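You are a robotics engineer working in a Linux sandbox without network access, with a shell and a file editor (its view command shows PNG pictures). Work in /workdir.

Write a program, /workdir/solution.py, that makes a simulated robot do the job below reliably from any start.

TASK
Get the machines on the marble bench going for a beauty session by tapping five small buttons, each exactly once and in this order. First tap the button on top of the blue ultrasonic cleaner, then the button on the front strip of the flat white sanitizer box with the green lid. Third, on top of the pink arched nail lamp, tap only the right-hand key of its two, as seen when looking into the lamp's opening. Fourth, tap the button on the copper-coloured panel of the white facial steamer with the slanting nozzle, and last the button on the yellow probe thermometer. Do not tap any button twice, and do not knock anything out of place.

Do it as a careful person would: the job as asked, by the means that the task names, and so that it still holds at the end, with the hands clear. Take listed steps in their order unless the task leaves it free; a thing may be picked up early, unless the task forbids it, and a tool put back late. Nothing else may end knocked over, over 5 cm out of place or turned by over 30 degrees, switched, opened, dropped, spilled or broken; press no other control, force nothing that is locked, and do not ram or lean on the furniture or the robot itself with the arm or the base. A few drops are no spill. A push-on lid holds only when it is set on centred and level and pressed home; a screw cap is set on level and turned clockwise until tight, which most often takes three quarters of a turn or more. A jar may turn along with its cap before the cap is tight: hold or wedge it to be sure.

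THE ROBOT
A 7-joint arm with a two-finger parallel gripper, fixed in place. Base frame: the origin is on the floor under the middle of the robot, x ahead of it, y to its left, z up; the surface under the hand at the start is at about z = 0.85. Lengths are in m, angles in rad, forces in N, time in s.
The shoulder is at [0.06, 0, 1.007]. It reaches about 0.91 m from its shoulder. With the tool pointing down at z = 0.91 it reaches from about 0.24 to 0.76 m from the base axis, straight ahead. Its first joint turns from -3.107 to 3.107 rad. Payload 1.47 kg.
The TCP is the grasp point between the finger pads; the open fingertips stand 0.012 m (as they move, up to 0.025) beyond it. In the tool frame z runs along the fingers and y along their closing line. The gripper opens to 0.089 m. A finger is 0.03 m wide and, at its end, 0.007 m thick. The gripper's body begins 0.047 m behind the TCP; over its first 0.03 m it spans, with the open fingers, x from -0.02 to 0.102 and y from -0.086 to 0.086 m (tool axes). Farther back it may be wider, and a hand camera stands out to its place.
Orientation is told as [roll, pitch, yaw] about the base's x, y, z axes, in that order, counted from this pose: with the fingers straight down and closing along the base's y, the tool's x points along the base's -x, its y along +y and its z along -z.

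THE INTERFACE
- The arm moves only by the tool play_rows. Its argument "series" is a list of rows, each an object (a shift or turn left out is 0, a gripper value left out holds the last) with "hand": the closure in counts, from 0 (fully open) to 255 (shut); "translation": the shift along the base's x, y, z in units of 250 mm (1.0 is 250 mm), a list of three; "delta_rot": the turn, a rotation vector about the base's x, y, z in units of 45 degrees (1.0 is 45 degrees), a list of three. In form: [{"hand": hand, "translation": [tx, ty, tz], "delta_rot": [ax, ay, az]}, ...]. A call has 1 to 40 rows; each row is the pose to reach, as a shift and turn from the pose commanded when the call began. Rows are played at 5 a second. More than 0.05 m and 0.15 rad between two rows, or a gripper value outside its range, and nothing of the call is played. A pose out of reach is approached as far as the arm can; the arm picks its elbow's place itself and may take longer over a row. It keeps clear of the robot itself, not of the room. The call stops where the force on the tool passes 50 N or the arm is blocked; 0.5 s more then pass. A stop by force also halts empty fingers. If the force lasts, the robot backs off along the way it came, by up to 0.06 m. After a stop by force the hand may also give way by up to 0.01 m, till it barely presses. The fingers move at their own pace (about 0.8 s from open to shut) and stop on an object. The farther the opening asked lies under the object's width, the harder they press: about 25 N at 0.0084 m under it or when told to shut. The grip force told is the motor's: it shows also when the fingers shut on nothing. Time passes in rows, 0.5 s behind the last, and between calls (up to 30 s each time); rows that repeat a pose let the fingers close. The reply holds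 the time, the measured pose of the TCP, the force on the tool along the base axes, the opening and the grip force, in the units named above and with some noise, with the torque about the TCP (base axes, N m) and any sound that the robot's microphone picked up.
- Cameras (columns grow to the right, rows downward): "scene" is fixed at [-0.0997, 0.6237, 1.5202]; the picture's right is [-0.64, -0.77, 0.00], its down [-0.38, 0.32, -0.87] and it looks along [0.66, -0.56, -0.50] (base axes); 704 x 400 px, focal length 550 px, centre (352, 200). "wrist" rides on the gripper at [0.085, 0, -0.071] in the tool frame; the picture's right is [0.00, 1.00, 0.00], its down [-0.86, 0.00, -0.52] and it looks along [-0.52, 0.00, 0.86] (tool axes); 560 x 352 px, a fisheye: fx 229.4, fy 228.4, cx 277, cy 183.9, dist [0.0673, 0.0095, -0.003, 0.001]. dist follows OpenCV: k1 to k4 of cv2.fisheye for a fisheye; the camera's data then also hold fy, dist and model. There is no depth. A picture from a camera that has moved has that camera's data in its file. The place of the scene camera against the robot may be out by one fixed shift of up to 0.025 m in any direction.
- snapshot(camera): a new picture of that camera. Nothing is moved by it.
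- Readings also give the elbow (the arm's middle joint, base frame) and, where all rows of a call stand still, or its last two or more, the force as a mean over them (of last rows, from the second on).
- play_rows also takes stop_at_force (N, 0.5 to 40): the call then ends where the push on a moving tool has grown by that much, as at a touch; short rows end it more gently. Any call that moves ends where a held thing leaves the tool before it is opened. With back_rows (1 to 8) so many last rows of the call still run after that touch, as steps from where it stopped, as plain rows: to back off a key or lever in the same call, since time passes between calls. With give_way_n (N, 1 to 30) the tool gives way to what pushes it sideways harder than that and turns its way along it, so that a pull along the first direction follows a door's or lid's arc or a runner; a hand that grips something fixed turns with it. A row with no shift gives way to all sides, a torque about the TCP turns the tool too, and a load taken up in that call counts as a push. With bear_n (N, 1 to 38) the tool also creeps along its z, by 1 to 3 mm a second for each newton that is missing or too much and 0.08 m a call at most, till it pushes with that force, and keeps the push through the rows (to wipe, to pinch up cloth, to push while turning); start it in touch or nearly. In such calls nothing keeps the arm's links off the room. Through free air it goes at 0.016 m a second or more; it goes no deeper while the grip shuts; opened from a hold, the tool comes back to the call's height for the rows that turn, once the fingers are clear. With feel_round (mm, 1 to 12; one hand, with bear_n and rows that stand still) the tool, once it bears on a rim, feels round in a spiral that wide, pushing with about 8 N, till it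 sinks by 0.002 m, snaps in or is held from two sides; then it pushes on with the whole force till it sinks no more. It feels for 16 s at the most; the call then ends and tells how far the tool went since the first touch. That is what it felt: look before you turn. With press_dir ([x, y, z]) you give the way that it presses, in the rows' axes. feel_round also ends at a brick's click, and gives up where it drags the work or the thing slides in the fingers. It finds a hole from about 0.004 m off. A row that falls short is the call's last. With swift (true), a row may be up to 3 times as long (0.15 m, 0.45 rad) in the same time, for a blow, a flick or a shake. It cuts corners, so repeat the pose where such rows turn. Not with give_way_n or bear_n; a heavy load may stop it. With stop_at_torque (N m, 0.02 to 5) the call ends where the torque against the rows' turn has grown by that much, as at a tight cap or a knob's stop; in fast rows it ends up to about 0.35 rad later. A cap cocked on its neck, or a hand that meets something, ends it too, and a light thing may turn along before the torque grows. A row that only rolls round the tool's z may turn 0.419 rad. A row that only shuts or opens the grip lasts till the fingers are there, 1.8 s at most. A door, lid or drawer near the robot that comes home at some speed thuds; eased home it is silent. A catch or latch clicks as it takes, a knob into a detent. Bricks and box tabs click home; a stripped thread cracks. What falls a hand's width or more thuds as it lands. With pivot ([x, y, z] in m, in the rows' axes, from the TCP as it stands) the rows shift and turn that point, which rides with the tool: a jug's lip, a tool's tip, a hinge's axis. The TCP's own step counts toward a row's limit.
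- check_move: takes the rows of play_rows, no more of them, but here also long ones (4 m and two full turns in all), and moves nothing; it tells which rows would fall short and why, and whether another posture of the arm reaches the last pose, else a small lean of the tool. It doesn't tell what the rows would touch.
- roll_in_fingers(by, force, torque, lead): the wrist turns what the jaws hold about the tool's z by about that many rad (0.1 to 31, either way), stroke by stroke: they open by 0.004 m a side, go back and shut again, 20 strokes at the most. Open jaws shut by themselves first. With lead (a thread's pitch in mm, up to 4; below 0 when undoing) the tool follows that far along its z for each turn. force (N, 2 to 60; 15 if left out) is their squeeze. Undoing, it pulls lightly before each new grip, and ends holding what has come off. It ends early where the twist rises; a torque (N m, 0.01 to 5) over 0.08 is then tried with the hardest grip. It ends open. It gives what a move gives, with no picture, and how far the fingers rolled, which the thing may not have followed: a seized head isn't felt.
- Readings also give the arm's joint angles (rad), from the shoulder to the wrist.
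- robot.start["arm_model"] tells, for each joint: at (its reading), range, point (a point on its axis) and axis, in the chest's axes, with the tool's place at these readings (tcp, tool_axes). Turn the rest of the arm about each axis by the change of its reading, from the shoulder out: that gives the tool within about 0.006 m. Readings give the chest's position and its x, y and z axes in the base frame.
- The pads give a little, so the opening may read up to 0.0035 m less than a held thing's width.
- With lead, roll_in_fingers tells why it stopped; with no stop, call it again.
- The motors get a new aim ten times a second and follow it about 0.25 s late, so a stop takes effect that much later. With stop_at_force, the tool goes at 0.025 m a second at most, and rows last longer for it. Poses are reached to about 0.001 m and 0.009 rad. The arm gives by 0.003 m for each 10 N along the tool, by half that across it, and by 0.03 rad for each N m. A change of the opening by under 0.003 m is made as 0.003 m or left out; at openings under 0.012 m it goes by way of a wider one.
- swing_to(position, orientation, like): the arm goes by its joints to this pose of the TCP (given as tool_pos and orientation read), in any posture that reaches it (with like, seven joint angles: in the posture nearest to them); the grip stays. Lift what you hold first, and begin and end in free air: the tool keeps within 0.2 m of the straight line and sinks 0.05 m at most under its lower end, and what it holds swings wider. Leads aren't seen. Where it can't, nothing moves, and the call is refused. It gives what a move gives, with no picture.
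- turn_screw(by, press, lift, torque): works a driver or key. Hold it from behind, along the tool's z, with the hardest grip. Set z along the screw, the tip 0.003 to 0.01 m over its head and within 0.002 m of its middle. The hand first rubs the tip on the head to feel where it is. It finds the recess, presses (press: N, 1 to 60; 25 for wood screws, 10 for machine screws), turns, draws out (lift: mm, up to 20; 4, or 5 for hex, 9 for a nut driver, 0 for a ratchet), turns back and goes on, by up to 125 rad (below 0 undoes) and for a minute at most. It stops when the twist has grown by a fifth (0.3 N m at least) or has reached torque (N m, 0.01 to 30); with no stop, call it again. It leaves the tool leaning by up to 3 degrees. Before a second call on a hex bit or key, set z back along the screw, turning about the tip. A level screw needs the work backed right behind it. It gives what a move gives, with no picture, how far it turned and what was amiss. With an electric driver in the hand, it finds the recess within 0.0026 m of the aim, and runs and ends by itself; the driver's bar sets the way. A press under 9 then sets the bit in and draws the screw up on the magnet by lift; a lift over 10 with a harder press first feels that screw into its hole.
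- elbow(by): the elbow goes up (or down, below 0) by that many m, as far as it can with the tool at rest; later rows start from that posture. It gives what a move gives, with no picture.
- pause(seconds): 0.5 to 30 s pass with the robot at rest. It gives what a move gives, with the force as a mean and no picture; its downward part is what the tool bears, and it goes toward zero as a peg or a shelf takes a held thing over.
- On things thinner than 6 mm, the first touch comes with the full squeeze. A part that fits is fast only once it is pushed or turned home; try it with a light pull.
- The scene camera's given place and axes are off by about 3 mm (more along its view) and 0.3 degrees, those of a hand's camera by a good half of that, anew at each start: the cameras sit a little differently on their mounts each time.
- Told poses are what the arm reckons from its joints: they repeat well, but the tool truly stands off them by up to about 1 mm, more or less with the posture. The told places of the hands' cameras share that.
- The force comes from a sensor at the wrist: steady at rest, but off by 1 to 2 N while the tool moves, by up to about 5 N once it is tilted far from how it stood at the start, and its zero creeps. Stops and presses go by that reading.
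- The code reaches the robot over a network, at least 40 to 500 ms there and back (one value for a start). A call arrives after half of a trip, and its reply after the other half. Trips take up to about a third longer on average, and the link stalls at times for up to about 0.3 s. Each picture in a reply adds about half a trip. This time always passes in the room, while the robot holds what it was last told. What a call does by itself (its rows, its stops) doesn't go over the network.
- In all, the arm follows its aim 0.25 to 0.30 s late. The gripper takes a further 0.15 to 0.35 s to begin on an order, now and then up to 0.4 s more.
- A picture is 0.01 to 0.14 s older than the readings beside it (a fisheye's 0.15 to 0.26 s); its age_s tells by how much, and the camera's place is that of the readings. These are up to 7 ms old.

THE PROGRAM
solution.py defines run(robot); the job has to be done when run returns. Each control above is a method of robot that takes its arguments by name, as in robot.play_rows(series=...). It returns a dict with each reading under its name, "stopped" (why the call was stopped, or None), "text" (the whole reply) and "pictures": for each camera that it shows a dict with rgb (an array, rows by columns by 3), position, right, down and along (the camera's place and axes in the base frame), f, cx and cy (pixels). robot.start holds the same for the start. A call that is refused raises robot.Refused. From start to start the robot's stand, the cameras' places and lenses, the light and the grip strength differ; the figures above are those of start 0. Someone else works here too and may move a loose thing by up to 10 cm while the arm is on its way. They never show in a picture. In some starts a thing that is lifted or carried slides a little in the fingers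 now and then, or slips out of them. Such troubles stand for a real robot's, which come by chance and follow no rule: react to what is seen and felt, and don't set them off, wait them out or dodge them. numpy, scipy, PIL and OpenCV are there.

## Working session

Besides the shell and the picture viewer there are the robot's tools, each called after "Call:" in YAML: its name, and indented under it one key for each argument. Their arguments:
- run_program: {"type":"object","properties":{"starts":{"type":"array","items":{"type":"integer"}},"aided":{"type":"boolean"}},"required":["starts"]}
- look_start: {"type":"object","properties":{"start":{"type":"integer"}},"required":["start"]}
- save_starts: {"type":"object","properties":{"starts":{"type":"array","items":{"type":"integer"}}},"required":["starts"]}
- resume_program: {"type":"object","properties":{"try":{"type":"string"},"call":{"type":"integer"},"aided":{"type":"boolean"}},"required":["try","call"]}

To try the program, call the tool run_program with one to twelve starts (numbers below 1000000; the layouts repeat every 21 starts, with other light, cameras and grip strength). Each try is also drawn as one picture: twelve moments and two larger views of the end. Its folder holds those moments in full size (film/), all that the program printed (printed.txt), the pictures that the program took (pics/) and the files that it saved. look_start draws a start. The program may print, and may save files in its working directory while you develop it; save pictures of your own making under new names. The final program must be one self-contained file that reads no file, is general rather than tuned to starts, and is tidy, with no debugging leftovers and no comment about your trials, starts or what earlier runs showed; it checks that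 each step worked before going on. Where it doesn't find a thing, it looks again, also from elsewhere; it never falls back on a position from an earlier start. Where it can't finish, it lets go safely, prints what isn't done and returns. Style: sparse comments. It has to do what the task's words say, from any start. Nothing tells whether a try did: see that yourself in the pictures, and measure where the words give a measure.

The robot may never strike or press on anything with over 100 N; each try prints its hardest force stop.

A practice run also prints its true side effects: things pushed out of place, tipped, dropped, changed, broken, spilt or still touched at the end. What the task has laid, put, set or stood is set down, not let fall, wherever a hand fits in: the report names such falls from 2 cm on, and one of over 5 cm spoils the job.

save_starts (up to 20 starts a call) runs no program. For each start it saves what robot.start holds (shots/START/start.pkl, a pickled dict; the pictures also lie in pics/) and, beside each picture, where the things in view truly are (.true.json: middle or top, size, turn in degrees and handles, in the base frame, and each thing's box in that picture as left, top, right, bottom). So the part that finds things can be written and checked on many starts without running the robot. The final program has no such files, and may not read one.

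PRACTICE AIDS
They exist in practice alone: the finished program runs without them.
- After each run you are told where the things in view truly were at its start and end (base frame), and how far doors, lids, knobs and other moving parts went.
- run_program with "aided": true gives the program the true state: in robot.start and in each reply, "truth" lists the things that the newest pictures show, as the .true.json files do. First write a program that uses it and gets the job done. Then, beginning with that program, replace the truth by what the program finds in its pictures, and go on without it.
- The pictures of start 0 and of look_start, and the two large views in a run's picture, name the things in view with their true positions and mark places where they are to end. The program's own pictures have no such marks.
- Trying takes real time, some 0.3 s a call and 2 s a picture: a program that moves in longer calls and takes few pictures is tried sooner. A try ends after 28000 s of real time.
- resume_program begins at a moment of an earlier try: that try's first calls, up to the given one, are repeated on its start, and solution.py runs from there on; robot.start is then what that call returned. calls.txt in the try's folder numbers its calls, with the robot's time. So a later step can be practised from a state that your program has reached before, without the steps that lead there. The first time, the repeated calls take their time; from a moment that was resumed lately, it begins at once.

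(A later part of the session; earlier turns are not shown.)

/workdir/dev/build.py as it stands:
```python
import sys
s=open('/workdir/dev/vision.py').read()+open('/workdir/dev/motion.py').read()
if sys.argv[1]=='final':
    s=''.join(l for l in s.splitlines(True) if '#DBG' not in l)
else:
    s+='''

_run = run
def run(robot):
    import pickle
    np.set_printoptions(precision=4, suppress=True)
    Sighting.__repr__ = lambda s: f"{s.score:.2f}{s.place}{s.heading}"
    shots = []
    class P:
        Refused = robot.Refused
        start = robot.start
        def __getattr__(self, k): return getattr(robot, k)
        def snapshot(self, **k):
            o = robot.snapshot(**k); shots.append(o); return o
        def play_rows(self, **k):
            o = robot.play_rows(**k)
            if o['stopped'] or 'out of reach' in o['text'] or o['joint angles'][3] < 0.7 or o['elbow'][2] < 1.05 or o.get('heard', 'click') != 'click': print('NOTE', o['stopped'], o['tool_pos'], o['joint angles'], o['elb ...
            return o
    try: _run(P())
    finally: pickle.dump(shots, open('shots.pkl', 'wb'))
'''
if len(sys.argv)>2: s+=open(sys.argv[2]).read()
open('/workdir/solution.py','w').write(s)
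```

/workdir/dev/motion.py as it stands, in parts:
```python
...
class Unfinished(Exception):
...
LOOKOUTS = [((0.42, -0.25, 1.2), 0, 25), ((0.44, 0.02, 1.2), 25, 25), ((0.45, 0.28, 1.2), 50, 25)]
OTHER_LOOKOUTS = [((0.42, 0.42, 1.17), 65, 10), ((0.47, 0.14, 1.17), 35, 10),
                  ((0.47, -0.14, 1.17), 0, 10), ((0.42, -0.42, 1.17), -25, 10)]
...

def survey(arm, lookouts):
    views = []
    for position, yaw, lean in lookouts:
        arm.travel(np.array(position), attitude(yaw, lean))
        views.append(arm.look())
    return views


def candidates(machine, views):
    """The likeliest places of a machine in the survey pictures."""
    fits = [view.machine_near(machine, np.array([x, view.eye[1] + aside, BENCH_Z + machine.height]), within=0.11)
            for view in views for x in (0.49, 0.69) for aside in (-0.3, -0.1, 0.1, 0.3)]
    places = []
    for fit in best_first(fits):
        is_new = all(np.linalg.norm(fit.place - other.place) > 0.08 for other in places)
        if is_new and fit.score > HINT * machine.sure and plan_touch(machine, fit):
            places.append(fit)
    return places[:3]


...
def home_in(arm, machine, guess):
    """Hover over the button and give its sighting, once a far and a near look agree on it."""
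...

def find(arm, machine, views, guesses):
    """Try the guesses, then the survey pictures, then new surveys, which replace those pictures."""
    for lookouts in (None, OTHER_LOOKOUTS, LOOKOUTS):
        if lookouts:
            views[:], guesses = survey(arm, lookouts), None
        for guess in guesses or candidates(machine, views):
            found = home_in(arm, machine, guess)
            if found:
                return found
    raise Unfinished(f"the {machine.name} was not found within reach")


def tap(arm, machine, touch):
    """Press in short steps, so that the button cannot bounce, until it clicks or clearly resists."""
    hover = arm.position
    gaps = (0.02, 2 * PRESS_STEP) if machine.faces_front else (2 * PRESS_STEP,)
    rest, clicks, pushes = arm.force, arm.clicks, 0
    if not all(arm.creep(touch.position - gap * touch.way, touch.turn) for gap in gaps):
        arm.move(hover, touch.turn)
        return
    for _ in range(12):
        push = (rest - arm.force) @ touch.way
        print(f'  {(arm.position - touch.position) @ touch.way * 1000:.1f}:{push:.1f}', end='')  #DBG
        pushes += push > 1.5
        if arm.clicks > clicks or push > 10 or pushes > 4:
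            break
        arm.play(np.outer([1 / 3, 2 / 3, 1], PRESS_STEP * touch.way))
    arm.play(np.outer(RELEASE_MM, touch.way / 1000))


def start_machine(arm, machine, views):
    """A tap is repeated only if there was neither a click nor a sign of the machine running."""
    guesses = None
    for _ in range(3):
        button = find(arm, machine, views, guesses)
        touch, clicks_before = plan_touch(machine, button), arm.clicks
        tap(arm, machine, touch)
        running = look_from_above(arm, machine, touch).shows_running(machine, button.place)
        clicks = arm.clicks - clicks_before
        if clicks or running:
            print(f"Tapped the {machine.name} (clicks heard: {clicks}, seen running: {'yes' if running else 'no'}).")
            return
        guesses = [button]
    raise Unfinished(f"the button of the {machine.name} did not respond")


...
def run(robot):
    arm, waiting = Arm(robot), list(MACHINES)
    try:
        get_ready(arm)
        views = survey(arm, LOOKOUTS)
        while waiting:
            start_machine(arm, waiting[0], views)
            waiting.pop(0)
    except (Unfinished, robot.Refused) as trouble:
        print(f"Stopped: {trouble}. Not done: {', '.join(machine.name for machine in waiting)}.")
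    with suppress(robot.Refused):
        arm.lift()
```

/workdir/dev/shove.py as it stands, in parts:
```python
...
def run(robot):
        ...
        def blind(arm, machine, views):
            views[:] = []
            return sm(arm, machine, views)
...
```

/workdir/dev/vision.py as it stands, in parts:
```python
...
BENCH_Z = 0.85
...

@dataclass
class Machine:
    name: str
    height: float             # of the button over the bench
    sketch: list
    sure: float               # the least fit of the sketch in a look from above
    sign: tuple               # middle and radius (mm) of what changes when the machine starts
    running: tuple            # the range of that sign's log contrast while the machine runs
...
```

Call:
run_program:
  starts: [105,106,107]
  aided: true

```text
start 105: the program ran to its end; ended at 144 s after 76 calls; force stops 0; side effects: none; picture: runs/014_start105/film.png
truly, at the start (base frame, m): ultrasonic cleaner start button middle [0.578, 0.484, 0.955], slid to -0.0 (shut 0.0, open 0.003); ultraviolet sanitizer start button middle [0.58, 0.23, 0.893], slid to -0.0 (shut 0.0, open 0.003); nail lamp long cure button middle [0.617, 0.04, 0.95], slid to -0.0 (shut 0.0, open 0.003); facial steamer power button middle [0.585, -0.325, 0.873], slid to -0.0 (shut 0.0, open 0.003); rinse cup middle [0.472, -0.055, 0.893], turned -90.0 degrees; wax warmer dial middle [0.553, -0.124, 0.886], turned to 0.0 degrees (shut 0.0, open 180.0); nail lamp short cure button middle [0.617, 0.08, 0.95], slid to -0.0 (shut 0.0, open 0.003); wax warmer middle [0.645, -0.15, 0.899], turned -90.0 degrees; nail lamp middle [0.65, 0.06, 0.898], turned -90.0 degrees
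truly, at the end (base frame, m): ultrasonic cleaner start button middle [0.578, 0.484, 0.955], slid to -0.0 (shut 0.0, open 0.003); ultraviolet sanitizer start button middle [0.58, 0.23, 0.893], slid to -0.0 (shut 0.0, open 0.003); nail lamp long cure button middle [0.617, 0.04, 0.95], slid to -0.0 (shut 0.0, open 0.003); nail lamp short cure button middle [0.617, 0.08, 0.95], slid to -0.0 (shut 0.0, open 0.003); nail lamp middle [0.65, 0.06, 0.898], turned -90.0 degrees; gel nail stand middle [0.627, 0.06, 0.865], turned 0.0 degrees; rinse cup middle [0.472, -0.055, 0.893], turned -90.0 degrees; wax warmer dial middle [0.553, -0.124, 0.886], turned to 0.0 degrees (shut 0.0, open 180.0); powder brush middle [0.522, 0.206, 0.862], turned -90.0 degrees; wax warmer middle [0.645, -0.15, 0.899], turned -90.0 degrees; comb middle [0.477, 0.205, 0.852], turned -90.0 degrees; toothbrush middle [0.437, 0.206, 0.858], turned -90.0 degrees; ultraviolet sanitizer lid middle [0.651, 0.301, 0.909], turned to -0.0 degrees (shut 0.0, open 105.0); nail lamp plug middle [0.879, 0.12, 0.975], turned -90.0 degrees; nail lamp cord middle [0.82, 0.066, 0.871]; cedar oil bottle middle [0.864, 0.095, 1.248], turned -81.0 degrees
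truly, parts that move: ultrasonic cleaner start button slides from 0 (shut) to 3 (open) mm: -0 at the start, -0 to 1.8 on the way, -0 at the end; ultraviolet sanitizer start button slides from 0 (shut) to 3 (open) mm: -0 at the start, -0 to 2.3 on the way, -0 at the end; nail lamp long cure button slides from 0 (shut) to 3 (open) mm: -0 at the start, -0 to -0 on the way, -0 at the end; facial steamer power button slides from 0 (shut) to 3 (open) mm: -0 at the start, -0 to -0 on the way, -0 at the end; wax warmer dial turns from 0 (shut) to 180 (open) degrees: 0 at the start, 0 to 0 on the way, 0 at the end; nail lamp short cure button slides from 0 (shut) to 3 (open) mm: -0 at the start, -0 to -0 on the way, -0 at the end; bath thermometer power button slides from 0 (shut) to 3 (open) mm: -0 at the start, -0 to -0 on the way, -0 at the end; scent diffuser power button slides from 0 (shut) to 3 (open) mm: -0 at the start, -0 to -0 on the way, -0 at the end
mode 1
ultrasonic cleaner guess 0.63[0.563  0.4718 0.977 ]0 whole 0.53[0.571  0.4748 0.977 ]0 first 0.95[0.571  0.4736 0.977 ]0 second 0.88[0.5782 0.467  0.977 ]0 9.8
ultrasonic cleaner guess 0.95[0.5802 0.4877 0.9539]0 whole 0.66[0.5802 0.4877 0.9539]0 first 0.98[0.5796 0.4877 0.9539]0 second 0.96[0.579  0.4877 0.9539]0 0.6
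  -3.8:0.5  -1.9:1.6  -0.7:2.5Tapped the ultrasonic cleaner (clicks heard: 1, seen running: yes).
sanitizer box guess 0.59[0.569  0.2365 0.915 ]0 whole 0.64[0.5735 0.2215 0.915 ]0 first 0.91[0.5747 0.2239 0.915 ]0 second 0.82[0.5777 0.2185 0.915 ]0 6.2
sanitizer box guess 0.91[0.5791 0.2293 0.8984]0 whole 0.73[0.5791 0.2293 0.8984]0 first 0.92[0.5797 0.2287 0.8984]0 second 0.91[0.5803 0.2275 0.8984]0 1.3
  -3.8:0.1  -2.3:0.2  -0.1:0.2  1.8:-0.2  4.0:-0.2  5.1:1.1  6.7:2.7Tapped the sanitizer box (clicks heard: 1, seen running: yes).
nail lamp guess 0.49[ 0.596  -0.0012  0.972 ]9 whole 0.35[0.6065 0.0268 0.972 ]3 first 0.91[0.6083 0.0298 0.972 ]3nail lamp guess 0.91[0.6083 0.0298 0.972 ]3 whole 0.34[0.6028 0.0413 0.972 ]-9 first 0.85[0.6076 0.0365 0.972 ]-9nail lamp guess 0.46[0.6025 0.0161 0.972 ]0 whole 0.32[0.612  0.0321 0.972 ]0 first 0.91[0.6084 0.0321 0.972 ]0Stopped: the nail lamp was not found within reach. Not done: nail lamp, facial steamer, thermometer.

start 106: the program ran to its end; ended at 149 s after 74 calls; force stops 0; side effects: none; picture: runs/014_start106/film.png
truly, at the start (base frame, m): ultrasonic cleaner start button middle [0.578, 0.384, 0.955], slid to -0.0 (shut 0.0, open 0.003); ultraviolet sanitizer start button middle [0.58, 0.13, 0.893], slid to -0.0 (shut 0.0, open 0.003); nail lamp long cure button middle [0.617, -0.06, 0.95], slid to -0.0 (shut 0.0, open 0.003); facial steamer power button middle [0.585, -0.425, 0.873], slid to -0.0 (shut 0.0, open 0.003); bath thermometer power button middle [0.547, -0.475, 0.866], slid to -0.0 (shut 0.0, open 0.003); toothbrush middle [0.437, 0.106, 0.858], turned -90.0 degrees; comb middle [0.477, 0.105, 0.852], turned -90.0 degrees; powder brush middle [0.522, 0.106, 0.862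], turned -90.0 degrees; bangle middle [0.462, 0.25, 0.854], turned 0.0 degrees; nail lamp short cure button middle [0.617, -0.02, 0.95], slid to -0.0 (shut 0.0, open 0.003); rinse cup middle [0.472, -0.155, 0.893], turned -90.0 degrees; finger ring middle [0.497, 0.328, 0.857], turned -90.0 degrees; trinket dish middle [0.477, 0.35, 0.857], turned -90.0 degrees; ultraviolet sanitizer lid middle [0.651, 0.201, 0.909], turned to -0.0 degrees (shut 0.0, open 105.0); finger ring middle [0.457, 0.372, 0.857], turned -90.0 degrees
truly, at the end (base frame, m): ultrasonic cleaner start button middle [0.578, 0.384, 0.955], slid to -0.0 (shut 0.0, open 0.003); ultraviolet sanitizer start button middle [0.58, 0.13, 0.893], slid to -0.0 (shut 0.0, open 0.003); nail lamp long cure button middle [0.617, -0.06, 0.95], slid to -0.0 (shut 0.0, open 0.003); nail lamp short cure button middle [0.617, -0.02, 0.95], slid to -0.0 (shut 0.0, open 0.003); nail lamp middle [0.65, -0.04, 0.898], turned -90.0 degrees; gel nail stand middle [0.627, -0.04, 0.865], turned 0.0 degrees; powder brush middle [0.522, 0.106, 0.862], turned -90.0 degrees; rinse cup middle [0.472, -0.155, 0.893], turned -90.0 degrees; comb middle [0.477, 0.105, 0.852], turned -90.0 degrees; wax warmer dial middle [0.553, -0.224, 0.886], turned to 0.0 degrees (shut 0.0, open 180.0); ultraviolet sanitizer lid middle [0.651, 0.201, 0.909], turned to -0.0 degrees (shut 0.0, open 105.0); toothbrush middle [0.437, 0.106, 0.858], turned -90.0 degrees; wax warmer middle [0.645, -0.25, 0.899], turned -90.0 degrees; ultraviolet sanitizer middle [0.64, 0.2, 0.876], turned -90.0 degrees; nail lamp cord middle [0.82, -0.034, 0.871]; nail lamp plug middle [0.879, 0.02, 0.975], turned -90.0 degrees
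truly, parts that move: ultrasonic cleaner start button slides from 0 (shut) to 3 (open) mm: -0 at the start, -0 to 1.8 on the way, -0 at the end; ultraviolet sanitizer start button slides from 0 (shut) to 3 (open) mm: -0 at the start, -0 to 2.9 on the way, -0 at the end; nail lamp long cure button slides from 0 (shut) to 3 (open) mm: -0 at the start, -0 to -0 on the way, -0 at the end; facial steamer power button slides from 0 (shut) to 3 (open) mm: -0 at the start, -0 to -0 on the way, -0 at the end; bath thermometer power button slides from 0 (shut) to 3 (open) mm: -0 at the start, -0 to -0 on the way, -0 at the end; nail lamp short cure button slides from 0 (shut) to 3 (open) mm: -0 at the start, -0 to -0 on the way, -0 at the end; ultraviolet sanitizer lid turns from 0 (shut) to 105 (open) degrees: -0 at the start, -0 to -0 on the way, -0 at the end; wax warmer dial turns from 0 (shut) to 180 (open) degrees: 0 at the start, 0 to 0 on the way, 0 at the end
mode -1
ultrasonic cleaner guess 0.62[0.5905 0.4084 0.937 ]0 whole 0.53[0.5835 0.3924 0.937 ]-3 first 0.94[0.5835 0.393  0.937 ]-3 second 0.91[0.5769 0.3966 0.937 ]-3 7.5
ultrasonic cleaner guess 0.94[0.5771 0.3823 0.9591]-3 whole 0.70[0.5771 0.3838 0.9591]0 first 0.98[0.5777 0.3832 0.9591]0 second 0.97[0.5771 0.3838 0.9591]0 0.8
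  -4.0:0.1  -1.9:-0.2  -0.2:0.1  1.9:0.2  3.0:1.4  4.5:2.4Tapped the ultrasonic cleaner (clicks heard: 1, seen running: yes).
sanitizer box guess 0.62[0.59   0.1486 0.875 ]0 whole 0.61[0.5845 0.1401 0.875 ]0 first 0.90[0.5845 0.1353 0.875 ]0 second 0.88[0.5815 0.1419 0.875 ]0 7.2
sanitizer box guess 0.90[0.581  0.1304 0.8917]0 whole 0.72[0.581  0.1319 0.8917]0 first 0.92[0.581  0.1307 0.8917]0 second 0.92[0.5798 0.1319 0.8917]0 1.7
  -4.3:-0.2  -2.8:0.9  -1.2:2.4  -0.0:3.4Tapped the sanitizer box (clicks heard: 1, seen running: yes).
nail lamp guess 0.56[ 0.635  -0.0333  0.932 ]0 whole 0.29[ 0.616  -0.0508  0.932 ]-3 first 0.72[ 0.6208 -0.0556  0.932 ]-3nail lamp guess 0.47[ 0.635  -0.0452  0.932 ]0 whole 0.32[ 0.6145 -0.0447  0.932 ]-6 first 0.78[ 0.6097 -0.0399  0.932 ]-6Stopped: the nail lamp was not found within reach. Not done: nail lamp, facial steamer, thermometer.

start 107: the program ran to its end; ended at 404 s after 225 calls; force stops 0; side effects: bath thermometer was pushed out of place; uv box was pushed out of place; picture: runs/014_start107/film.png
truly, at the start (base frame, m): ultrasonic cleaner start button middle [0.578, 0.434, 0.955], slid to -0.0 (shut 0.0, open 0.003); ultraviolet sanitizer start button middle [0.58, 0.18, 0.893], slid to -0.0 (shut 0.0, open 0.003); nail lamp long cure button middle [0.617, -0.01, 0.95], slid to -0.0 (shut 0.0, open 0.003); facial steamer power button middle [0.585, -0.375, 0.873], slid to -0.0 (shut 0.0, open 0.003); bath thermometer power button middle [0.547, -0.425, 0.866], slid to -0.0 (shut 0.0, open 0.003); nail lamp short cure button middle [0.617, 0.03, 0.95], slid to -0.0 (shut 0.0, open 0.003); powder brush middle [0.522, 0.156, 0.862], turned -90.0 degrees; toothbrush middle [0.437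, 0.156, 0.858], turned -90.0 degrees; rinse cup middle [0.472, -0.105, 0.893], turned -90.0 degrees; comb middle [0.477, 0.155, 0.852], turned -90.0 degrees; nail lamp middle [0.65, 0.01, 0.898], turned -90.0 degrees; gel nail stand middle [0.627, 0.01, 0.865], turned 0.0 degrees; ultraviolet sanitizer lid middle [0.651, 0.251, 0.909], turned to -0.0 degrees (shut 0.0, open 105.0); wax warmer dial middle [0.553, -0.174, 0.886], turned to 0.0 degrees (shut 0.0, open 180.0); bangle middle [0.462, 0.3, 0.854], turned 0.0 degrees; ultraviolet sanitizer middle [0.64, 0.25, 0.876], turned -90.0 degrees
truly, at the end (base frame, m): ultrasonic cleaner start button middle [0.626, 0.434, 0.955], slid to -0.0 (shut 0.0, open 0.003); ultraviolet sanitizer start button middle [0.643, 0.175, 0.893], slid to -0.0 (shut 0.0, open 0.003); nail lamp long cure button middle [0.641, -0.013, 0.95], slid to -0.0 (shut 0.0, open 0.003); facial steamer power button middle [0.618, -0.379, 0.873], slid to -0.0 (shut 0.0, open 0.003); bath thermometer power button middle [0.468, -0.421, 0.866], slid to -0.0 (shut 0.0, open 0.003); bath thermometer middle [0.468, -0.484, 0.856], turned -90.0 degrees; facial steamer middle [0.693, -0.389, 0.958], turned -98.0 degrees; scent diffuser power button middle [0.589, -0.522, 0.866], slid to -0.0 (shut 0.0, open 0.003); diffuser cover middle [0.652, -0.525, 0.934], turned -90.0 degrees; wax warmer dial middle [0.553, -0.174, 0.886], turned to 0.0 degrees (shut 0.0, open 180.0); wax warmer middle [0.645, -0.2, 0.899], turned -90.0 degrees; scent diffuser middle [0.65, -0.525, 0.888], turned -90.0 degrees; vitamin tablet middle [0.497, -0.62, 0.866], turned -90.0 degrees; rinse cup middle [0.472, -0.105, 0.893], turned -90.0 degrees; vitamin tablet middle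 [0.476, -0.629, 0.866], turned -90.0 degrees; pill dispenser lid middle [0.498, -0.65, 0.887], turned to -0.0 degrees (shut 0.0, open 105.0)
truly, parts that move: ultrasonic cleaner start button slides from 0 (shut) to 3 (open) mm: -0 at the start, -0 to 2.3 on the way, -0 at the end; ultraviolet sanitizer start button slides from 0 (shut) to 3 (open) mm: -0 at the start, -0 to 2.9 on the way, -0 at the end; nail lamp long cure button slides from 0 (shut) to 3 (open) mm: -0 at the start, -0 to 2.9 on the way, -0 at the end; facial steamer power button slides from 0 (shut) to 3 (open) mm: -0 at the start, -0 to 1.9 on the way, -0 at the end; bath thermometer power button slides from 0 (shut) to 3 (open) mm: -0 at the start, -0 to 3 on the way, -0 at the end; nail lamp short cure button slides from 0 (shut) to 3 (open) mm: -0 at the start, -0 to -0 on the way, -0 at the end; ultraviolet sanitizer lid turns from 0 (shut) to 105 (open) degrees: -0 at the start, -0 to -0 on the way, -0 at the end; wax warmer dial turns from 0 (shut) to 180 (open) degrees: 0 at the start, 0 to 0 on the way, 0 at the end
:0.2  -2.2:0.0  -0.3:0.0  1.7:0.1  3.5:-0.2  5.4:-0.2  7.4:-0.2  9.5:-0.1  11.3:-0.2  13.5:-0.2  15.6:0.0  17.8:-0.2sanitizer box guess 0.91[0.5792 0.1778 0.895 ]0 whole 0.70[0.6407 0.1723 0.895 ]0 first 0.90[0.6407 0.1723 0.895 ]0sanitizer box guess 0.90[0.6407 0.1723 0.895 ]0 whole 0.72[0.6422 0.1738 0.895 ]0 first 0.92[0.6422 0.1726 0.895 ]0 second 0.90[0.6422 0.1726 0.895 ]0 0.0
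  -4.0:0.1  -2.2:0.2  -0.4:0.2  1.9:0.3  3.7:1.8  4.9:2.5Tapped the sanitizer box (clicks heard: 1, seen running: yes).
nail lamp guess 0.52[ 0.616  -0.0118  0.952 ]0 whole 0.63[ 0.6145 -0.0103  0.952 ]0 first 0.92[ 0.6151 -0.0109  0.952 ]0 second 0.84[ 0.6157 -0.0115  0.952 ]0 0.8
SHOVED nail lamp
  -4.1:-0.1  -2.3:0.0  -0.2:0.1  1.9:0.0  3.9:-0.1  5.7:-0.1  6.7:1.3  6.7:5.2  6.7:8.2  6.7:10.9nail lamp guess 0.84[ 0.6157 -0.0115  0.952 ]0 whole 0.51[ 0.6372 -0.013   0.952 ]0 first 0.89[ 0.6384 -0.0136  0.952 ]0 second 0.86[ 0.639  -0.0142  0.952 ]0 0.8
  -4.0:0.0  -2.0:0.2  0.1:0.3  1.6:0.4  3.5:1.9  5.0:2.6Tapped the nail lamp (clicks heard: 1, seen running: yes).
facial steamer guess 0.79[ 0.578  -0.3738  0.873 ]3 whole 0.80[ 0.5785 -0.3753  0.873 ]3 first 0.92[ 0.5791 -0.3753  0.873 ]3 second 0.92[ 0.5791 -0.3753  0.873 ]3 0.0
SHOVED facial steamer
  -3.7:-0.3  -2.2:-0.2  0.8:-0.1  2.2:-0.1  4.4:-0.0  5.9:-0.2  9.0:-0.3  10.3:-0.1  11.7:0.0  14.8:0.0  16.1:-0.1  17.5:-0.1facial steamer guess 0.92[ 0.5791 -0.3753  0.873 ]3 whole 0.76[ 0.6081 -0.3793  0.873 ]-3 first 0.90[ 0.6093 -0.3787  0.873 ]-3facial steamer guess 0.90[ 0.6093 -0.3787  0.873 ]-3 whole 0.77[ 0.6093 -0.3787  0.873 ]-6 first 0.91[ 0.6105 -0.3793  0.873 ]-6 second 0.91[ 0.6099 -0.3787  0.873 ]-6 0.8
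  -3.5:0.0  -1.9:0.2  0.5:0.1  1.9:0.0  4.1:1.0  6.0:2.0Tapped the facial steamer (clicks heard: 1, seen running: yes).
thermometer guess 0.78[ 0.545  -0.4253  0.868 ]0 whole 0.87[ 0.545  -0.4253  0.868 ]0 first 0.98[ 0.545  -0.4253  0.868 ]0 second 0.98[ 0.5444 -0.4247  0.868 ]0 0.8
SHOVED thermometer
  -3.7:0.2  -2.2:-0.1  0.4:0.0  2.2:0.0  4.1:0.3  5.9:0.1  7.7:0.0  9.9:-0.2  11.9:0.0  13.9:0.0  15.8:0.0  18.0:0.0thermometer guess 0.98[ 0.5444 -0.4247  0.868 ]0 whole 0.83[ 0.4669 -0.4207  0.868 ]0 first 0.98[ 0.4663 -0.4213  0.868 ]0thermometer guess 0.98[ 0.4663 -0.4213  0.868 ]0 whole 0.84[ 0.4663 -0.4213  0.868 ]0 first 0.98[ 0.4657 -0.4213  0.868 ]0 second 0.98[ 0.4651 -0.4219  0.868 ]0 0.8
  -3.7:0.0  -2.2:0.0  0.0:-0.1  1.7:0.8  3.4:1.8  4.6:2.9Tapped the thermometer (clicks heard: 1, seen running: yes).
```

```bash
cd /workdir && python - <<'E'
m=open('dev/motion.py').read()
m=m.replace('''def survey(arm''','''@dataclass
class Bench:
    z: float
    views: list


def survey(arm''')
m=m.replace("def candidates(machine, views):","def candidates(machine, bench):").replace("BENCH_Z + machine.height]","bench.z + machine.height]").replace("for view in views for x","for view in bench.views for x")
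a=m.index('def find(');b=m.index('def tap(')
m=m[:a]+'''def find(arm, machine, bench, guesses):
    """Start from the guesses or the last survey; failing that, survey anew from other places."""
    for lookouts in (None, OTHER_LOOKOUTS, LOOKOUTS):
        if lookouts:
            bench.views, guesses = survey(arm, lookouts), None
        for guess in guesses or candidates(machine, bench):
            button = home_in(arm, machine, guess)
            if button:
                bench.z = button.place[2] - machine.height
                return button
    raise Unfinished(f"the {machine.name} was not found within reach")


'''+m[b:]
m=m.replace("def start_machine(arm, machine, views)","def start_machine(arm, machine, bench)").replace("find(arm, machine, views, guesses)","find(arm, machine, bench, guesses)")
m=m.replace("views = survey(arm, LOOKOUTS)","bench = Bench(BENCH_Z, survey(arm, LOOKOUTS))").replace("waiting[0], views","waiting[0], bench")
open('dev/motion.py','w').write(m)
v=open('dev/shove.py').read().replace("views[:] = []","views.views = []")
open('dev/shove.py','w').write(v)
E
python dev/build.py dbg dev/shove.py; python -c "import solution"; grep -n views dev/motion.py
```

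```text
122:    views: list
126:    views = []
129:        views.append(arm.look())
130:    return views
136:            for view in bench.views for x in (0.49, 0.69) for aside in (-0.3, -0.1, 0.1, 0.3)]
196:            bench.views, guesses = survey(arm, lookouts), None
```

Call:
run_program:
  starts: [105,106]
  aided: true

```text
start 105: the program ran to its end; ended at 221 s after 112 calls; force stops 0; side effects: bath thermometer was pushed out of place; picture: runs/015_start105/film.png
truly, at the start (base frame, m): ultrasonic cleaner start button middle [0.578, 0.484, 0.955], slid to -0.0 (shut 0.0, open 0.003); ultraviolet sanitizer start button middle [0.58, 0.23, 0.893], slid to -0.0 (shut 0.0, open 0.003); nail lamp long cure button middle [0.617, 0.04, 0.95], slid to -0.0 (shut 0.0, open 0.003); facial steamer power button middle [0.585, -0.325, 0.873], slid to -0.0 (shut 0.0, open 0.003); rinse cup middle [0.472, -0.055, 0.893], turned -90.0 degrees; wax warmer dial middle [0.553, -0.124, 0.886], turned to 0.0 degrees (shut 0.0, open 180.0); nail lamp short cure button middle [0.617, 0.08, 0.95], slid to -0.0 (shut 0.0, open 0.003); wax warmer middle [0.645, -0.15, 0.899], turned -90.0 degrees; nail lamp middle [0.65, 0.06, 0.898], turned -90.0 degrees
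truly, at the end (base frame, m): ultrasonic cleaner start button middle [0.578, 0.484, 0.955], slid to -0.0 (shut 0.0, open 0.003); ultraviolet sanitizer start button middle [0.58, 0.23, 0.893], slid to -0.0 (shut 0.0, open 0.003); nail lamp long cure button middle [0.617, 0.04, 0.95], slid to -0.0 (shut 0.0, open 0.003); facial steamer power button middle [0.585, -0.325, 0.873], slid to -0.0 (shut 0.0, open 0.003); bath thermometer power button middle [0.478, -0.4, 0.866], slid to -0.0 (shut 0.0, open 0.003); bath thermometer middle [0.517, -0.449, 0.856], turned -51.0 degrees; facial steamer middle [0.66, -0.325, 0.958], turned -90.0 degrees; diffuser cover middle [0.652, -0.475, 0.934], turned -90.0 degrees; scent diffuser power button middle [0.589, -0.472, 0.866], slid to -0.0 (shut 0.0, open 0.003); scent diffuser middle [0.65, -0.475, 0.888], turned -90.0 degrees; vitamin tablet middle [0.497, -0.57, 0.866], turned -90.0 degrees; vitamin tablet middle [0.476, -0.579, 0.866], turned -90.0 degrees; wax warmer dial middle [0.553, -0.124, 0.886], turned to 0.0 degrees (shut 0.0, open 180.0); pill dispenser lid middle [0.498, -0.6, 0.887], turned to -0.0 degrees (shut 0.0, open 105.0); wax warmer middle [0.645, -0.15, 0.899], turned -90.0 degrees; pill tray middle [0.497, -0.6, 0.867], turned to -0.0 degrees (shut 0.0, open 360.0)
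truly, parts that move: ultrasonic cleaner start button slides from 0 (shut) to 3 (open) mm: -0 at the start, -0 to 3 on the way, -0 at the end; ultraviolet sanitizer start button slides from 0 (shut) to 3 (open) mm: -0 at the start, -0 to 3 on the way, -0 at the end; nail lamp long cure button slides from 0 (shut) to 3 (open) mm: -0 at the start, -0 to 2.3 on the way, -0 at the end; facial steamer power button slides from 0 (shut) to 3 (open) mm: -0 at the start, -0 to 2.3 on the way, -0 at the end; wax warmer dial turns from 0 (shut) to 180 (open) degrees: 0 at the start, 0 to 0 on the way, 0 at the end; nail lamp short cure button slides from 0 (shut) to 3 (open) mm: -0 at the start, -0 to -0 on the way, -0 at the end; bath thermometer power button slides from 0 (shut) to 3 (open) mm: -0 at the start, -0 to 2 on the way, -0 at the end; scent diffuser power button slides from 0 (shut) to 3 (open) mm: -0 at the start, -0 to -0 on the way, -0 at the end
mode 1
ultrasonic cleaner guess 0.61[0.5635 0.472  0.977 ]0 whole 0.52[0.5715 0.475  0.977 ]0 first 0.95[0.5709 0.4738 0.977 ]0 second 0.88[0.5787 0.4672 0.977 ]0 10.2
ultrasonic cleaner guess 0.95[0.5806 0.4884 0.9531]0 whole 0.66[0.5806 0.4884 0.9531]0 first 0.98[0.58   0.4878 0.9531]0 second 0.96[0.5788 0.489  0.9531]0 1.7
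  -4.2:0.2  -3.1:1.3  -1.5:2.0  -0.1:3.2Tapped the ultrasonic cleaner (clicks heard: 1, seen running: yes).
sanitizer box guess 0.62[0.5835 0.231  0.8911]0 whole 0.74[0.581  0.2325 0.8911]0 first 0.93[0.581  0.2313 0.8911]0 second 0.93[0.5804 0.2313 0.8911]0 0.6
  -4.1:0.6  -2.8:1.6  -1.4:2.6  0.2:4.4Tapped the sanitizer box (clicks heard: 1, seen running: yes).
nail lamp guess 0.47[0.623  0.0415 0.9481]0 whole 0.66[0.6205 0.0415 0.9481]0 first 0.94[0.6205 0.0409 0.9481]0 second 0.87[0.6193 0.0421 0.9481]0 1.7
  -4.2:0.1  -2.5:0.8  -0.7:2.2Tapped the nail lamp (clicks heard: 1, seen running: yes).
facial steamer guess 0.76[ 0.587  -0.3265  0.8691]0 whole 0.79[ 0.5875 -0.328   0.8691]3 first 0.90[ 0.5875 -0.3286  0.8691]3 second 0.90[ 0.5875 -0.3262  0.8691]3 2.4
  -4.4:1.2  -2.3:2.4Tapped the facial steamer (clicks heard: 1, seen running: yes).
SHOVED thermometer
thermometer guess 0.83[ 0.4815 -0.4037  0.8641]39 whole 0.81[ 0.482  -0.4037  0.8641]39 first 0.97[ 0.4808 -0.4031  0.8641]39 second 0.98[ 0.4814 -0.4025  0.8641]39 0.8
  -4.0:-0.6  -2.6:0.4  -1.0:1.2Tapped the thermometer (clicks heard: 1, seen running: yes).

start 106: the program ran to its end; ended at 261 s after 135 calls; force stops 0; side effects: bath thermometer was pushed out of place; picture: runs/015_start106/film.png
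truly, at the start (base frame, m): ultrasonic cleaner start button middle [0.578, 0.384, 0.955], slid to -0.0 (shut 0.0, open 0.003); ultraviolet sanitizer start button middle [0.58, 0.13, 0.893], slid to -0.0 (shut 0.0, open 0.003); nail lamp long cure button middle [0.617, -0.06, 0.95], slid to -0.0 (shut 0.0, open 0.003); facial steamer power button middle [0.585, -0.425, 0.873], slid to -0.0 (shut 0.0, open 0.003); bath thermometer power button middle [0.547, -0.475, 0.866], slid to -0.0 (shut 0.0, open 0.003); toothbrush middle [0.437, 0.106, 0.858], turned -90.0 degrees; comb middle [0.477, 0.105, 0.852], turned -90.0 degrees; powder brush middle [0.522, 0.106, 0.862], turned -90.0 degrees; bangle middle [0.462, 0.25, 0.854], turned 0.0 degrees; nail lamp short cure button middle [0.617, -0.02, 0.95], slid to -0.0 (shut 0.0, open 0.003); rinse cup middle [0.472, -0.155, 0.893], turned -90.0 degrees; finger ring middle [0.497, 0.328, 0.857], turned -90.0 degrees; trinket dish middle [0.477, 0.35, 0.857], turned -90.0 degrees; ultraviolet sanitizer lid middle [0.651, 0.201, 0.909], turned to -0.0 degrees (shut 0.0, open 105.0); finger ring middle [0.457, 0.372, 0.857], turned -90.0 degrees
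truly, at the end (base frame, m): ultrasonic cleaner start button middle [0.578, 0.384, 0.955], slid to -0.0 (shut 0.0, open 0.003); ultraviolet sanitizer start button middle [0.58, 0.13, 0.893], slid to -0.0 (shut 0.0, open 0.003); nail lamp long cure button middle [0.617, -0.06, 0.95], slid to -0.0 (shut 0.0, open 0.003); facial steamer power button middle [0.586, -0.425, 0.873], slid to -0.0 (shut 0.0, open 0.003); bath thermometer power button middle [0.499, -0.454, 0.866], slid to -0.0 (shut 0.0, open 0.003); bath thermometer middle [0.462, -0.504, 0.856], turned -126.0 degrees; facial steamer middle [0.661, -0.425, 0.958], turned -90.0 degrees; wax warmer dial middle [0.553, -0.224, 0.886], turned to 0.0 degrees (shut 0.0, open 180.0); diffuser cover middle [0.652, -0.575, 0.934], turned -90.0 degrees; wax warmer middle [0.645, -0.25, 0.899], turned -90.0 degrees; scent diffuser power button middle [0.589, -0.572, 0.866], slid to -0.0 (shut 0.0, open 0.003); scent diffuser middle [0.65, -0.575, 0.888], turned -90.0 degrees; rinse cup middle [0.472, -0.155, 0.893], turned -90.0 degrees; vitamin tablet middle [0.497, -0.67, 0.866], turned -90.0 degrees; vitamin tablet middle [0.476, -0.679, 0.866], turned -90.0 degrees; pill dispenser lid middle [0.498, -0.7, 0.887], turned to -0.0 degrees (shut 0.0, open 105.0)
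truly, parts that move: ultrasonic cleaner start button slides from 0 (shut) to 3 (open) mm: -0 at the start, -0 to 2.8 on the way, -0 at the end; ultraviolet sanitizer start button slides from 0 (shut) to 3 (open) mm: -0 at the start, -0 to 3 on the way, -0 at the end; nail lamp long cure button slides from 0 (shut) to 3 (open) mm: -0 at the start, -0 to 2.5 on the way, -0 at the end; facial steamer power button slides from 0 (shut) to 3 (open) mm: -0 at the start, -0 to 3 on the way, -0 at the end; bath thermometer power button slides from 0 (shut) to 3 (open) mm: -0 at the start, -0 to 1.8 on the way, -0 at the end; nail lamp short cure button slides from 0 (shut) to 3 (open) mm: -0 at the start, -0 to -0 on the way, -0 at the end; ultraviolet sanitizer lid turns from 0 (shut) to 105 (open) degrees: -0 at the start, -0 to -0 on the way, -0 at the end; wax warmer dial turns from 0 (shut) to 180 (open) degrees: 0 at the start, 0 to 0 on the way, 0 at the end
mode -1
ultrasonic cleaner guess 0.63[0.593  0.3858 0.937 ]0 whole 0.51[0.583  0.3943 0.937 ]-3 first 0.94[0.583  0.3943 0.937 ]-3 second 0.90[0.577  0.3967 0.937 ]-3 6.5
ultrasonic cleaner guess 0.94[0.5769 0.381  0.962 ]-3 whole 0.70[0.5769 0.381  0.962 ]0 first 0.98[0.5769 0.3816 0.962 ]0 second 0.96[0.5775 0.3822 0.962 ]0 0.8
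  -4.0:0.0  -2.0:0.2  -0.3:0.1  1.9:0.0  4.1:-0.1  5.6:0.7  6.8:2.1  8.3:3.6Tapped the ultrasonic cleaner (clicks heard: 1, seen running: yes).
sanitizer box guess 0.63[0.5735 0.1269 0.9   ]0 whole 0.76[0.579  0.1269 0.9   ]0 first 0.93[0.579  0.1269 0.9   ]0 second 0.91[0.579  0.1269 0.9   ]0 0.0
  -4.1:0.2  -1.7:0.3  0.1:0.0  1.7:0.1  4.3:-0.2  5.4:0.4  7.2:2.1  8.7:4.1Tapped the sanitizer box (clicks heard: 1, seen running: yes).
nail lamp guess 0.63[ 0.611  -0.0618  0.957 ]0 whole 0.60[ 0.615  -0.0618  0.957 ]0 first 0.91[ 0.615  -0.0624  0.957 ]0 second 0.89[ 0.615  -0.0624  0.957 ]0 0.0
  -4.8:-0.2  -2.6:-0.1  -0.6:0.1  1.4:0.0  3.3:0.4  5.1:0.2  6.5:2.3  8.1:3.8Tapped the nail lamp (clicks heard: 1, seen running: yes).
facial steamer guess 0.82[ 0.5735 -0.4227  0.878 ]0 whole 0.80[ 0.575  -0.4242  0.878 ]3 first 0.90[ 0.5762 -0.4248  0.878 ]3 second 0.92[ 0.5768 -0.4254  0.878 ]3 0.8
  -3.4:-0.1  -1.6:0.0  0.7:-0.1  2.4:0.0  4.6:0.0  6.5:0.0  7.9:1.4  9.8:2.6Tapped the facial steamer (clicks heard: 1, seen running: yes).
SHOVED thermometer
thermometer guess 0.79[ 0.4935 -0.4528  0.873 ]-36 whole 0.82[ 0.496  -0.4538  0.873 ]-36 first 0.97[ 0.4954 -0.4532  0.873 ]-36 second 0.98[ 0.496  -0.4538  0.873 ]-36 0.8
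  -3.6:-0.3  -1.6:-0.4  -0.0:-0.3  2.4:-0.4  4.3:-0.4  5.6:0.6  7.3:1.4Tapped the thermometer (clicks heard: 1, seen running: yes).
```

```bash
cd /workdir && python dev/build.py final && python -c "import solution" && grep -nE "DBG|dbg|pickle|open\(|truth" solution.py; awk 'length>120' solution.py; python -m pyflakes solution.py 2>/dev/null; wc -l solution.py; cp solution.py dev/sol_final.py
```

```text
500 solution.py
```

Call:
run_program:
  starts: [2107,4208,6309,8410,21011,42012,63013,84014,210015,420016,630017,840018]

```text
start 2107: the program ran to its end; ended at 163 s after 68 calls; force stops 0; side effects: none; picture: runs/016_start2107/film.png
truly, at the start (base frame, m): ultrasonic cleaner start button middle [0.578, 0.384, 0.955], slid to -0.0 (shut 0.0, open 0.003); ultraviolet sanitizer start button middle [0.58, 0.13, 0.893], slid to -0.0 (shut 0.0, open 0.003); nail lamp long cure button middle [0.617, -0.06, 0.95], slid to -0.0 (shut 0.0, open 0.003); facial steamer power button middle [0.585, -0.425, 0.873], slid to -0.0 (shut 0.0, open 0.003); bath thermometer power button middle [0.547, -0.475, 0.866], slid to -0.0 (shut 0.0, open 0.003); bangle middle [0.462, 0.25, 0.854], turned 0.0 degrees; toothbrush middle [0.437, 0.106, 0.858], turned -90.0 degrees; comb middle [0.477, 0.105, 0.852], turned -90.0 degrees; powder brush middle [0.522, 0.106, 0.862], turned -90.0 degrees; ultraviolet sanitizer lid middle [0.651, 0.201, 0.909], turned to -0.0 degrees (shut 0.0, open 105.0); finger ring middle [0.497, 0.328, 0.857], turned -90.0 degrees; nail lamp short cure button middle [0.617, -0.02, 0.95], slid to -0.0 (shut 0.0, open 0.003); trinket dish middle [0.477, 0.35, 0.857], turned -90.0 degrees; ultraviolet sanitizer middle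 [0.64, 0.2, 0.876], turned -90.0 degrees; finger ring middle [0.457, 0.372, 0.857], turned -90.0 degrees; ultrasonic cleaner lid middle [0.649, 0.448, 0.955], turned to -0.0 degrees (shut 0.0, open 105.0)
truly, at the end (base frame, m): ultraviolet sanitizer start button middle [0.58, 0.13, 0.893], slid to -0.0 (shut 0.0, open 0.003); nail lamp long cure button middle [0.617, -0.06, 0.95], slid to -0.0 (shut 0.0, open 0.003); facial steamer power button middle [0.585, -0.425, 0.873], slid to -0.0 (shut 0.0, open 0.003); bath thermometer power button middle [0.547, -0.475, 0.866], slid to -0.0 (shut 0.0, open 0.003); facial steamer middle [0.66, -0.425, 0.958], turned -90.0 degrees; bath thermometer middle [0.547, -0.538, 0.856], turned -90.0 degrees; diffuser cover middle [0.652, -0.575, 0.934], turned -90.0 degrees; scent diffuser power button middle [0.589, -0.572, 0.866], slid to -0.0 (shut 0.0, open 0.003); wax warmer dial middle [0.553, -0.224, 0.886], turned to 0.0 degrees (shut 0.0, open 180.0); wax warmer middle [0.645, -0.25, 0.899], turned -90.0 degrees; scent diffuser middle [0.65, -0.575, 0.888], turned -90.0 degrees; rinse cup middle [0.472, -0.155, 0.893], turned -90.0 degrees; vitamin tablet middle [0.497, -0.67, 0.866], turned -90.0 degrees; vitamin tablet middle [0.518, -0.679, 0.866], turned -90.0 degrees; vitamin tablet middle [0.476, -0.679, 0.866], turned -90.0 degrees; pill dispenser lid middle [0.498, -0.7, 0.887], turned to -0.0 degrees (shut 0.0, open 105.0)
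truly, parts that move: ultrasonic cleaner start button slides from 0 (shut) to 3 (open) mm: -0 at the start, -0 to 1.9 on the way, -0 at the end; ultraviolet sanitizer start button slides from 0 (shut) to 3 (open) mm: -0 at the start, -0 to 2.6 on the way, -0 at the end; nail lamp long cure button slides from 0 (shut) to 3 (open) mm: -0 at the start, -0 to 2.1 on the way, -0 at the end; facial steamer power button slides from 0 (shut) to 3 (open) mm: -0 at the start, -0 to 1.9 on the way, -0 at the end; bath thermometer power button slides from 0 (shut) to 3 (open) mm: -0 at the start, -0 to 2.2 on the way, -0 at the end; ultraviolet sanitizer lid turns from 0 (shut) to 105 (open) degrees: -0 at the start, -0 to -0 on the way, -0 at the end; nail lamp short cure button slides from 0 (shut) to 3 (open) mm: -0 at the start, -0 to -0 on the way, -0 at the end; ultrasonic cleaner lid turns from 0 (shut) to 105 (open) degrees: -0 at the start, -0 to -0 on the way, -0 at the end
Tapped the ultrasonic cleaner (clicks heard: 1, seen running: yes).
Tapped the sanitizer box (clicks heard: 1, seen running: yes).
Tapped the nail lamp (clicks heard: 1, seen running: yes).
Tapped the facial steamer (clicks heard: 1, seen running: yes).
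Tapped the thermometer (clicks heard: 1, seen running: yes).

start 4208: the program ran to its end; ended at 136 s after 69 calls; force stops 0; side effects: none; picture: runs/016_start4208/film.png
truly, at the start (base frame, m): ultraviolet sanitizer start button middle [0.58, 0.18, 0.893], slid to -0.0 (shut 0.0, open 0.003); toothbrush middle [0.437, 0.156, 0.858], turned -90.0 degrees; bangle middle [0.462, 0.3, 0.854], turned 0.0 degrees; comb middle [0.477, 0.155, 0.852], turned -90.0 degrees; powder brush middle [0.522, 0.156, 0.862], turned -90.0 degrees; finger ring middle [0.497, 0.378, 0.857], turned -90.0 degrees; finger ring middle [0.457, 0.422, 0.857], turned -90.0 degrees; trinket dish middle [0.477, 0.4, 0.857], turned -90.0 degrees
truly, at the end (base frame, m): nail lamp long cure button middle [0.617, -0.01, 0.95], slid to -0.0 (shut 0.0, open 0.003); facial steamer power button middle [0.585, -0.375, 0.873], slid to -0.0 (shut 0.0, open 0.003); bath thermometer power button middle [0.547, -0.425, 0.866], slid to -0.0 (shut 0.0, open 0.003); facial steamer middle [0.66, -0.375, 0.958], turned -90.0 degrees; bath thermometer middle [0.547, -0.488, 0.856], turned -90.0 degrees; diffuser cover middle [0.652, -0.525, 0.934], turned -90.0 degrees; scent diffuser power button middle [0.589, -0.522, 0.866], slid to -0.0 (shut 0.0, open 0.003); wax warmer middle [0.645, -0.2, 0.899], turned -90.0 degrees; scent diffuser middle [0.65, -0.525, 0.888], turned -90.0 degrees; wax warmer dial middle [0.553, -0.174, 0.886], turned to 0.0 degrees (shut 0.0, open 180.0); vitamin tablet middle [0.497, -0.62, 0.866], turned -90.0 degrees; vitamin tablet middle [0.518, -0.629, 0.866], turned -90.0 degrees; vitamin tablet middle [0.476, -0.629, 0.866], turned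 -90.0 degrees; rinse cup middle [0.472, -0.105, 0.893], turned -90.0 degrees; facial steamer cord middle [0.813, -0.375, 0.871]; pill dispenser lid middle [0.498, -0.65, 0.887], turned to -0.0 degrees (shut 0.0, open 105.0)
truly, parts that move: ultraviolet sanitizer start button slides from 0 (shut) to 3 (open) mm: -0 at the start, -0 to 2.3 on the way, -0 at the end; wax warmer dial turns from 0 (shut) to 180 (open) degrees: 0 at the start, 0 to 0 on the way, 0 at the end; ultrasonic cleaner start button slides from 0 (shut) to 3 (open) mm: -0 at the start, -0 to 2.5 on the way, -0 at the end; nail lamp long cure button slides from 0 (shut) to 3 (open) mm: -0 at the start, -0 to 2 on the way, -0 at the end; facial steamer power button slides from 0 (shut) to 3 (open) mm: -0 at the start, -0 to 1.7 on the way, -0 at the end; bath thermometer power button slides from 0 (shut) to 3 (open) mm: -0 at the start, -0 to 2.2 on the way, -0 at the end; nail lamp short cure button slides from 0 (shut) to 3 (open) mm: -0 at the start, -0 to -0 on the way, -0 at the end; ultraviolet sanitizer lid turns from 0 (shut) to 105 (open) degrees: -0 at the start, -0 to -0 on the way, -0 at the end
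Tapped the ultrasonic cleaner (clicks heard: 1, seen running: yes).
Tapped the sanitizer box (clicks heard: 1, seen running: yes).
Tapped the nail lamp (clicks heard: 1, seen running: yes).
Tapped the facial steamer (clicks heard: 1, seen running: yes).
Tapped the thermometer (clicks heard: 1, seen running: yes).

start 6309: the program ran to its end; ended at 157 s after 70 calls; force stops 0; side effects: none; picture: runs/016_start6309/film.png
truly, at the start (base frame, m): ultrasonic cleaner start button middle [0.578, 0.484, 0.955], slid to -0.0 (shut 0.0, open 0.003); ultraviolet sanitizer start button middle [0.58, 0.23, 0.893], slid to -0.0 (shut 0.0, open 0.003); nail lamp long cure button middle [0.617, 0.04, 0.95], slid to -0.0 (shut 0.0, open 0.003); facial steamer power button middle [0.585, -0.325, 0.873], slid to -0.0 (shut 0.0, open 0.003); bath thermometer power button middle [0.547, -0.375, 0.866], slid to -0.0 (shut 0.0, open 0.003); toothbrush middle [0.437, 0.206, 0.858], turned -90.0 degrees; comb middle [0.477, 0.205, 0.852], turned -90.0 degrees; nail lamp short cure button middle [0.617, 0.08, 0.95], slid to -0.0 (shut 0.0, open 0.003); powder brush middle [0.522, 0.206, 0.862], turned -90.0 degrees; bangle middle [0.462, 0.35, 0.854], turned 0.0 degrees; ultraviolet sanitizer lid middle [0.651, 0.301, 0.909], turned to -0.0 degrees (shut 0.0, open 105.0); finger ring middle [0.497, 0.428, 0.857], turned -90.0 degrees; ultraviolet sanitizer middle [0.64, 0.3, 0.876], turned -90.0 degrees; trinket dish middle [0.477, 0.45, 0.857], turned -90.0 degrees; finger ring middle [0.457, 0.472, 0.857], turned -90.0 degrees; nail lamp middle [0.65, 0.06, 0.898], turned -90.0 degrees
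truly, at the end (base frame, m): ultrasonic cleaner start button middle [0.578, 0.484, 0.955], slid to -0.0 (shut 0.0, open 0.003); ultraviolet sanitizer start button middle [0.58, 0.23, 0.893], slid to -0.0 (shut 0.0, open 0.003); nail lamp long cure button middle [0.617, 0.04, 0.95], slid to -0.0 (shut 0.0, open 0.003); facial steamer power button middle [0.585, -0.325, 0.873], slid to -0.0 (shut 0.0, open 0.003); bath thermometer power button middle [0.547, -0.375, 0.866], slid to -0.0 (shut 0.0, open 0.003); facial steamer middle [0.66, -0.325, 0.958], turned -90.0 degrees; bath thermometer middle [0.547, -0.437, 0.856], turned -90.0 degrees; diffuser cover middle [0.652, -0.475, 0.934], turned -90.0 degrees; scent diffuser power button middle [0.589, -0.472, 0.866], slid to -0.0 (shut 0.0, open 0.003); wax warmer middle [0.645, -0.15, 0.899], turned -90.0 degrees; scent diffuser middle [0.65, -0.475, 0.888], turned -90.0 degrees; wax warmer dial middle [0.553, -0.124, 0.886], turned to 0.0 degrees (shut 0.0, open 180.0); vitamin tablet middle [0.497, -0.57, 0.866], turned -90.0 degrees; vitamin tablet middle [0.518, -0.579, 0.866], turned -90.0 degrees; rinse cup middle [0.472, -0.055, 0.893], turned -90.0 degrees; vitamin tablet middle [0.476, -0.579, 0.866], turned -90.0 degrees
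truly, parts that move: ultrasonic cleaner start button slides from 0 (shut) to 3 (open) mm: -0 at the start, -0 to 2.3 on the way, -0 at the end; ultraviolet sanitizer start button slides from 0 (shut) to 3 (open) mm: -0 at the start, -0 to 2.4 on the way, -0 at the end; nail lamp long cure button slides from 0 (shut) to 3 (open) mm: -0 at the start, -0 to 2 on the way, -0 at the end; facial steamer power button slides from 0 (shut) to 3 (open) mm: -0 at the start, -0 to 1.8 on the way, -0 at the end; bath thermometer power button slides from 0 (shut) to 3 (open) mm: -0 at the start, -0 to 3 on the way, -0 at the end; nail lamp short cure button slides from 0 (shut) to 3 (open) mm: -0 at the start, -0 to -0 on the way, -0 at the end; ultraviolet sanitizer lid turns from 0 (shut) to 105 (open) degrees: -0 at the start, -0 to -0 on the way, -0 at the end; wax warmer dial turns from 0 (shut) to 180 (open) degrees: 0 at the start, 0 to 0 on the way, 0 at the end
Tapped the ultrasonic cleaner (clicks heard: 1, seen running: yes).
Tapped the sanitizer box (clicks heard: 1, seen running: yes).
Tapped the nail lamp (clicks heard: 1, seen running: yes).
Tapped the facial steamer (clicks heard: 1, seen running: yes).
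Tapped the thermometer (clicks heard: 1, seen running: yes).

start 8410: the program ran to its end; ended at 142 s after 70 calls; force stops 0; side effects: none; picture: runs/016_start8410/film.png
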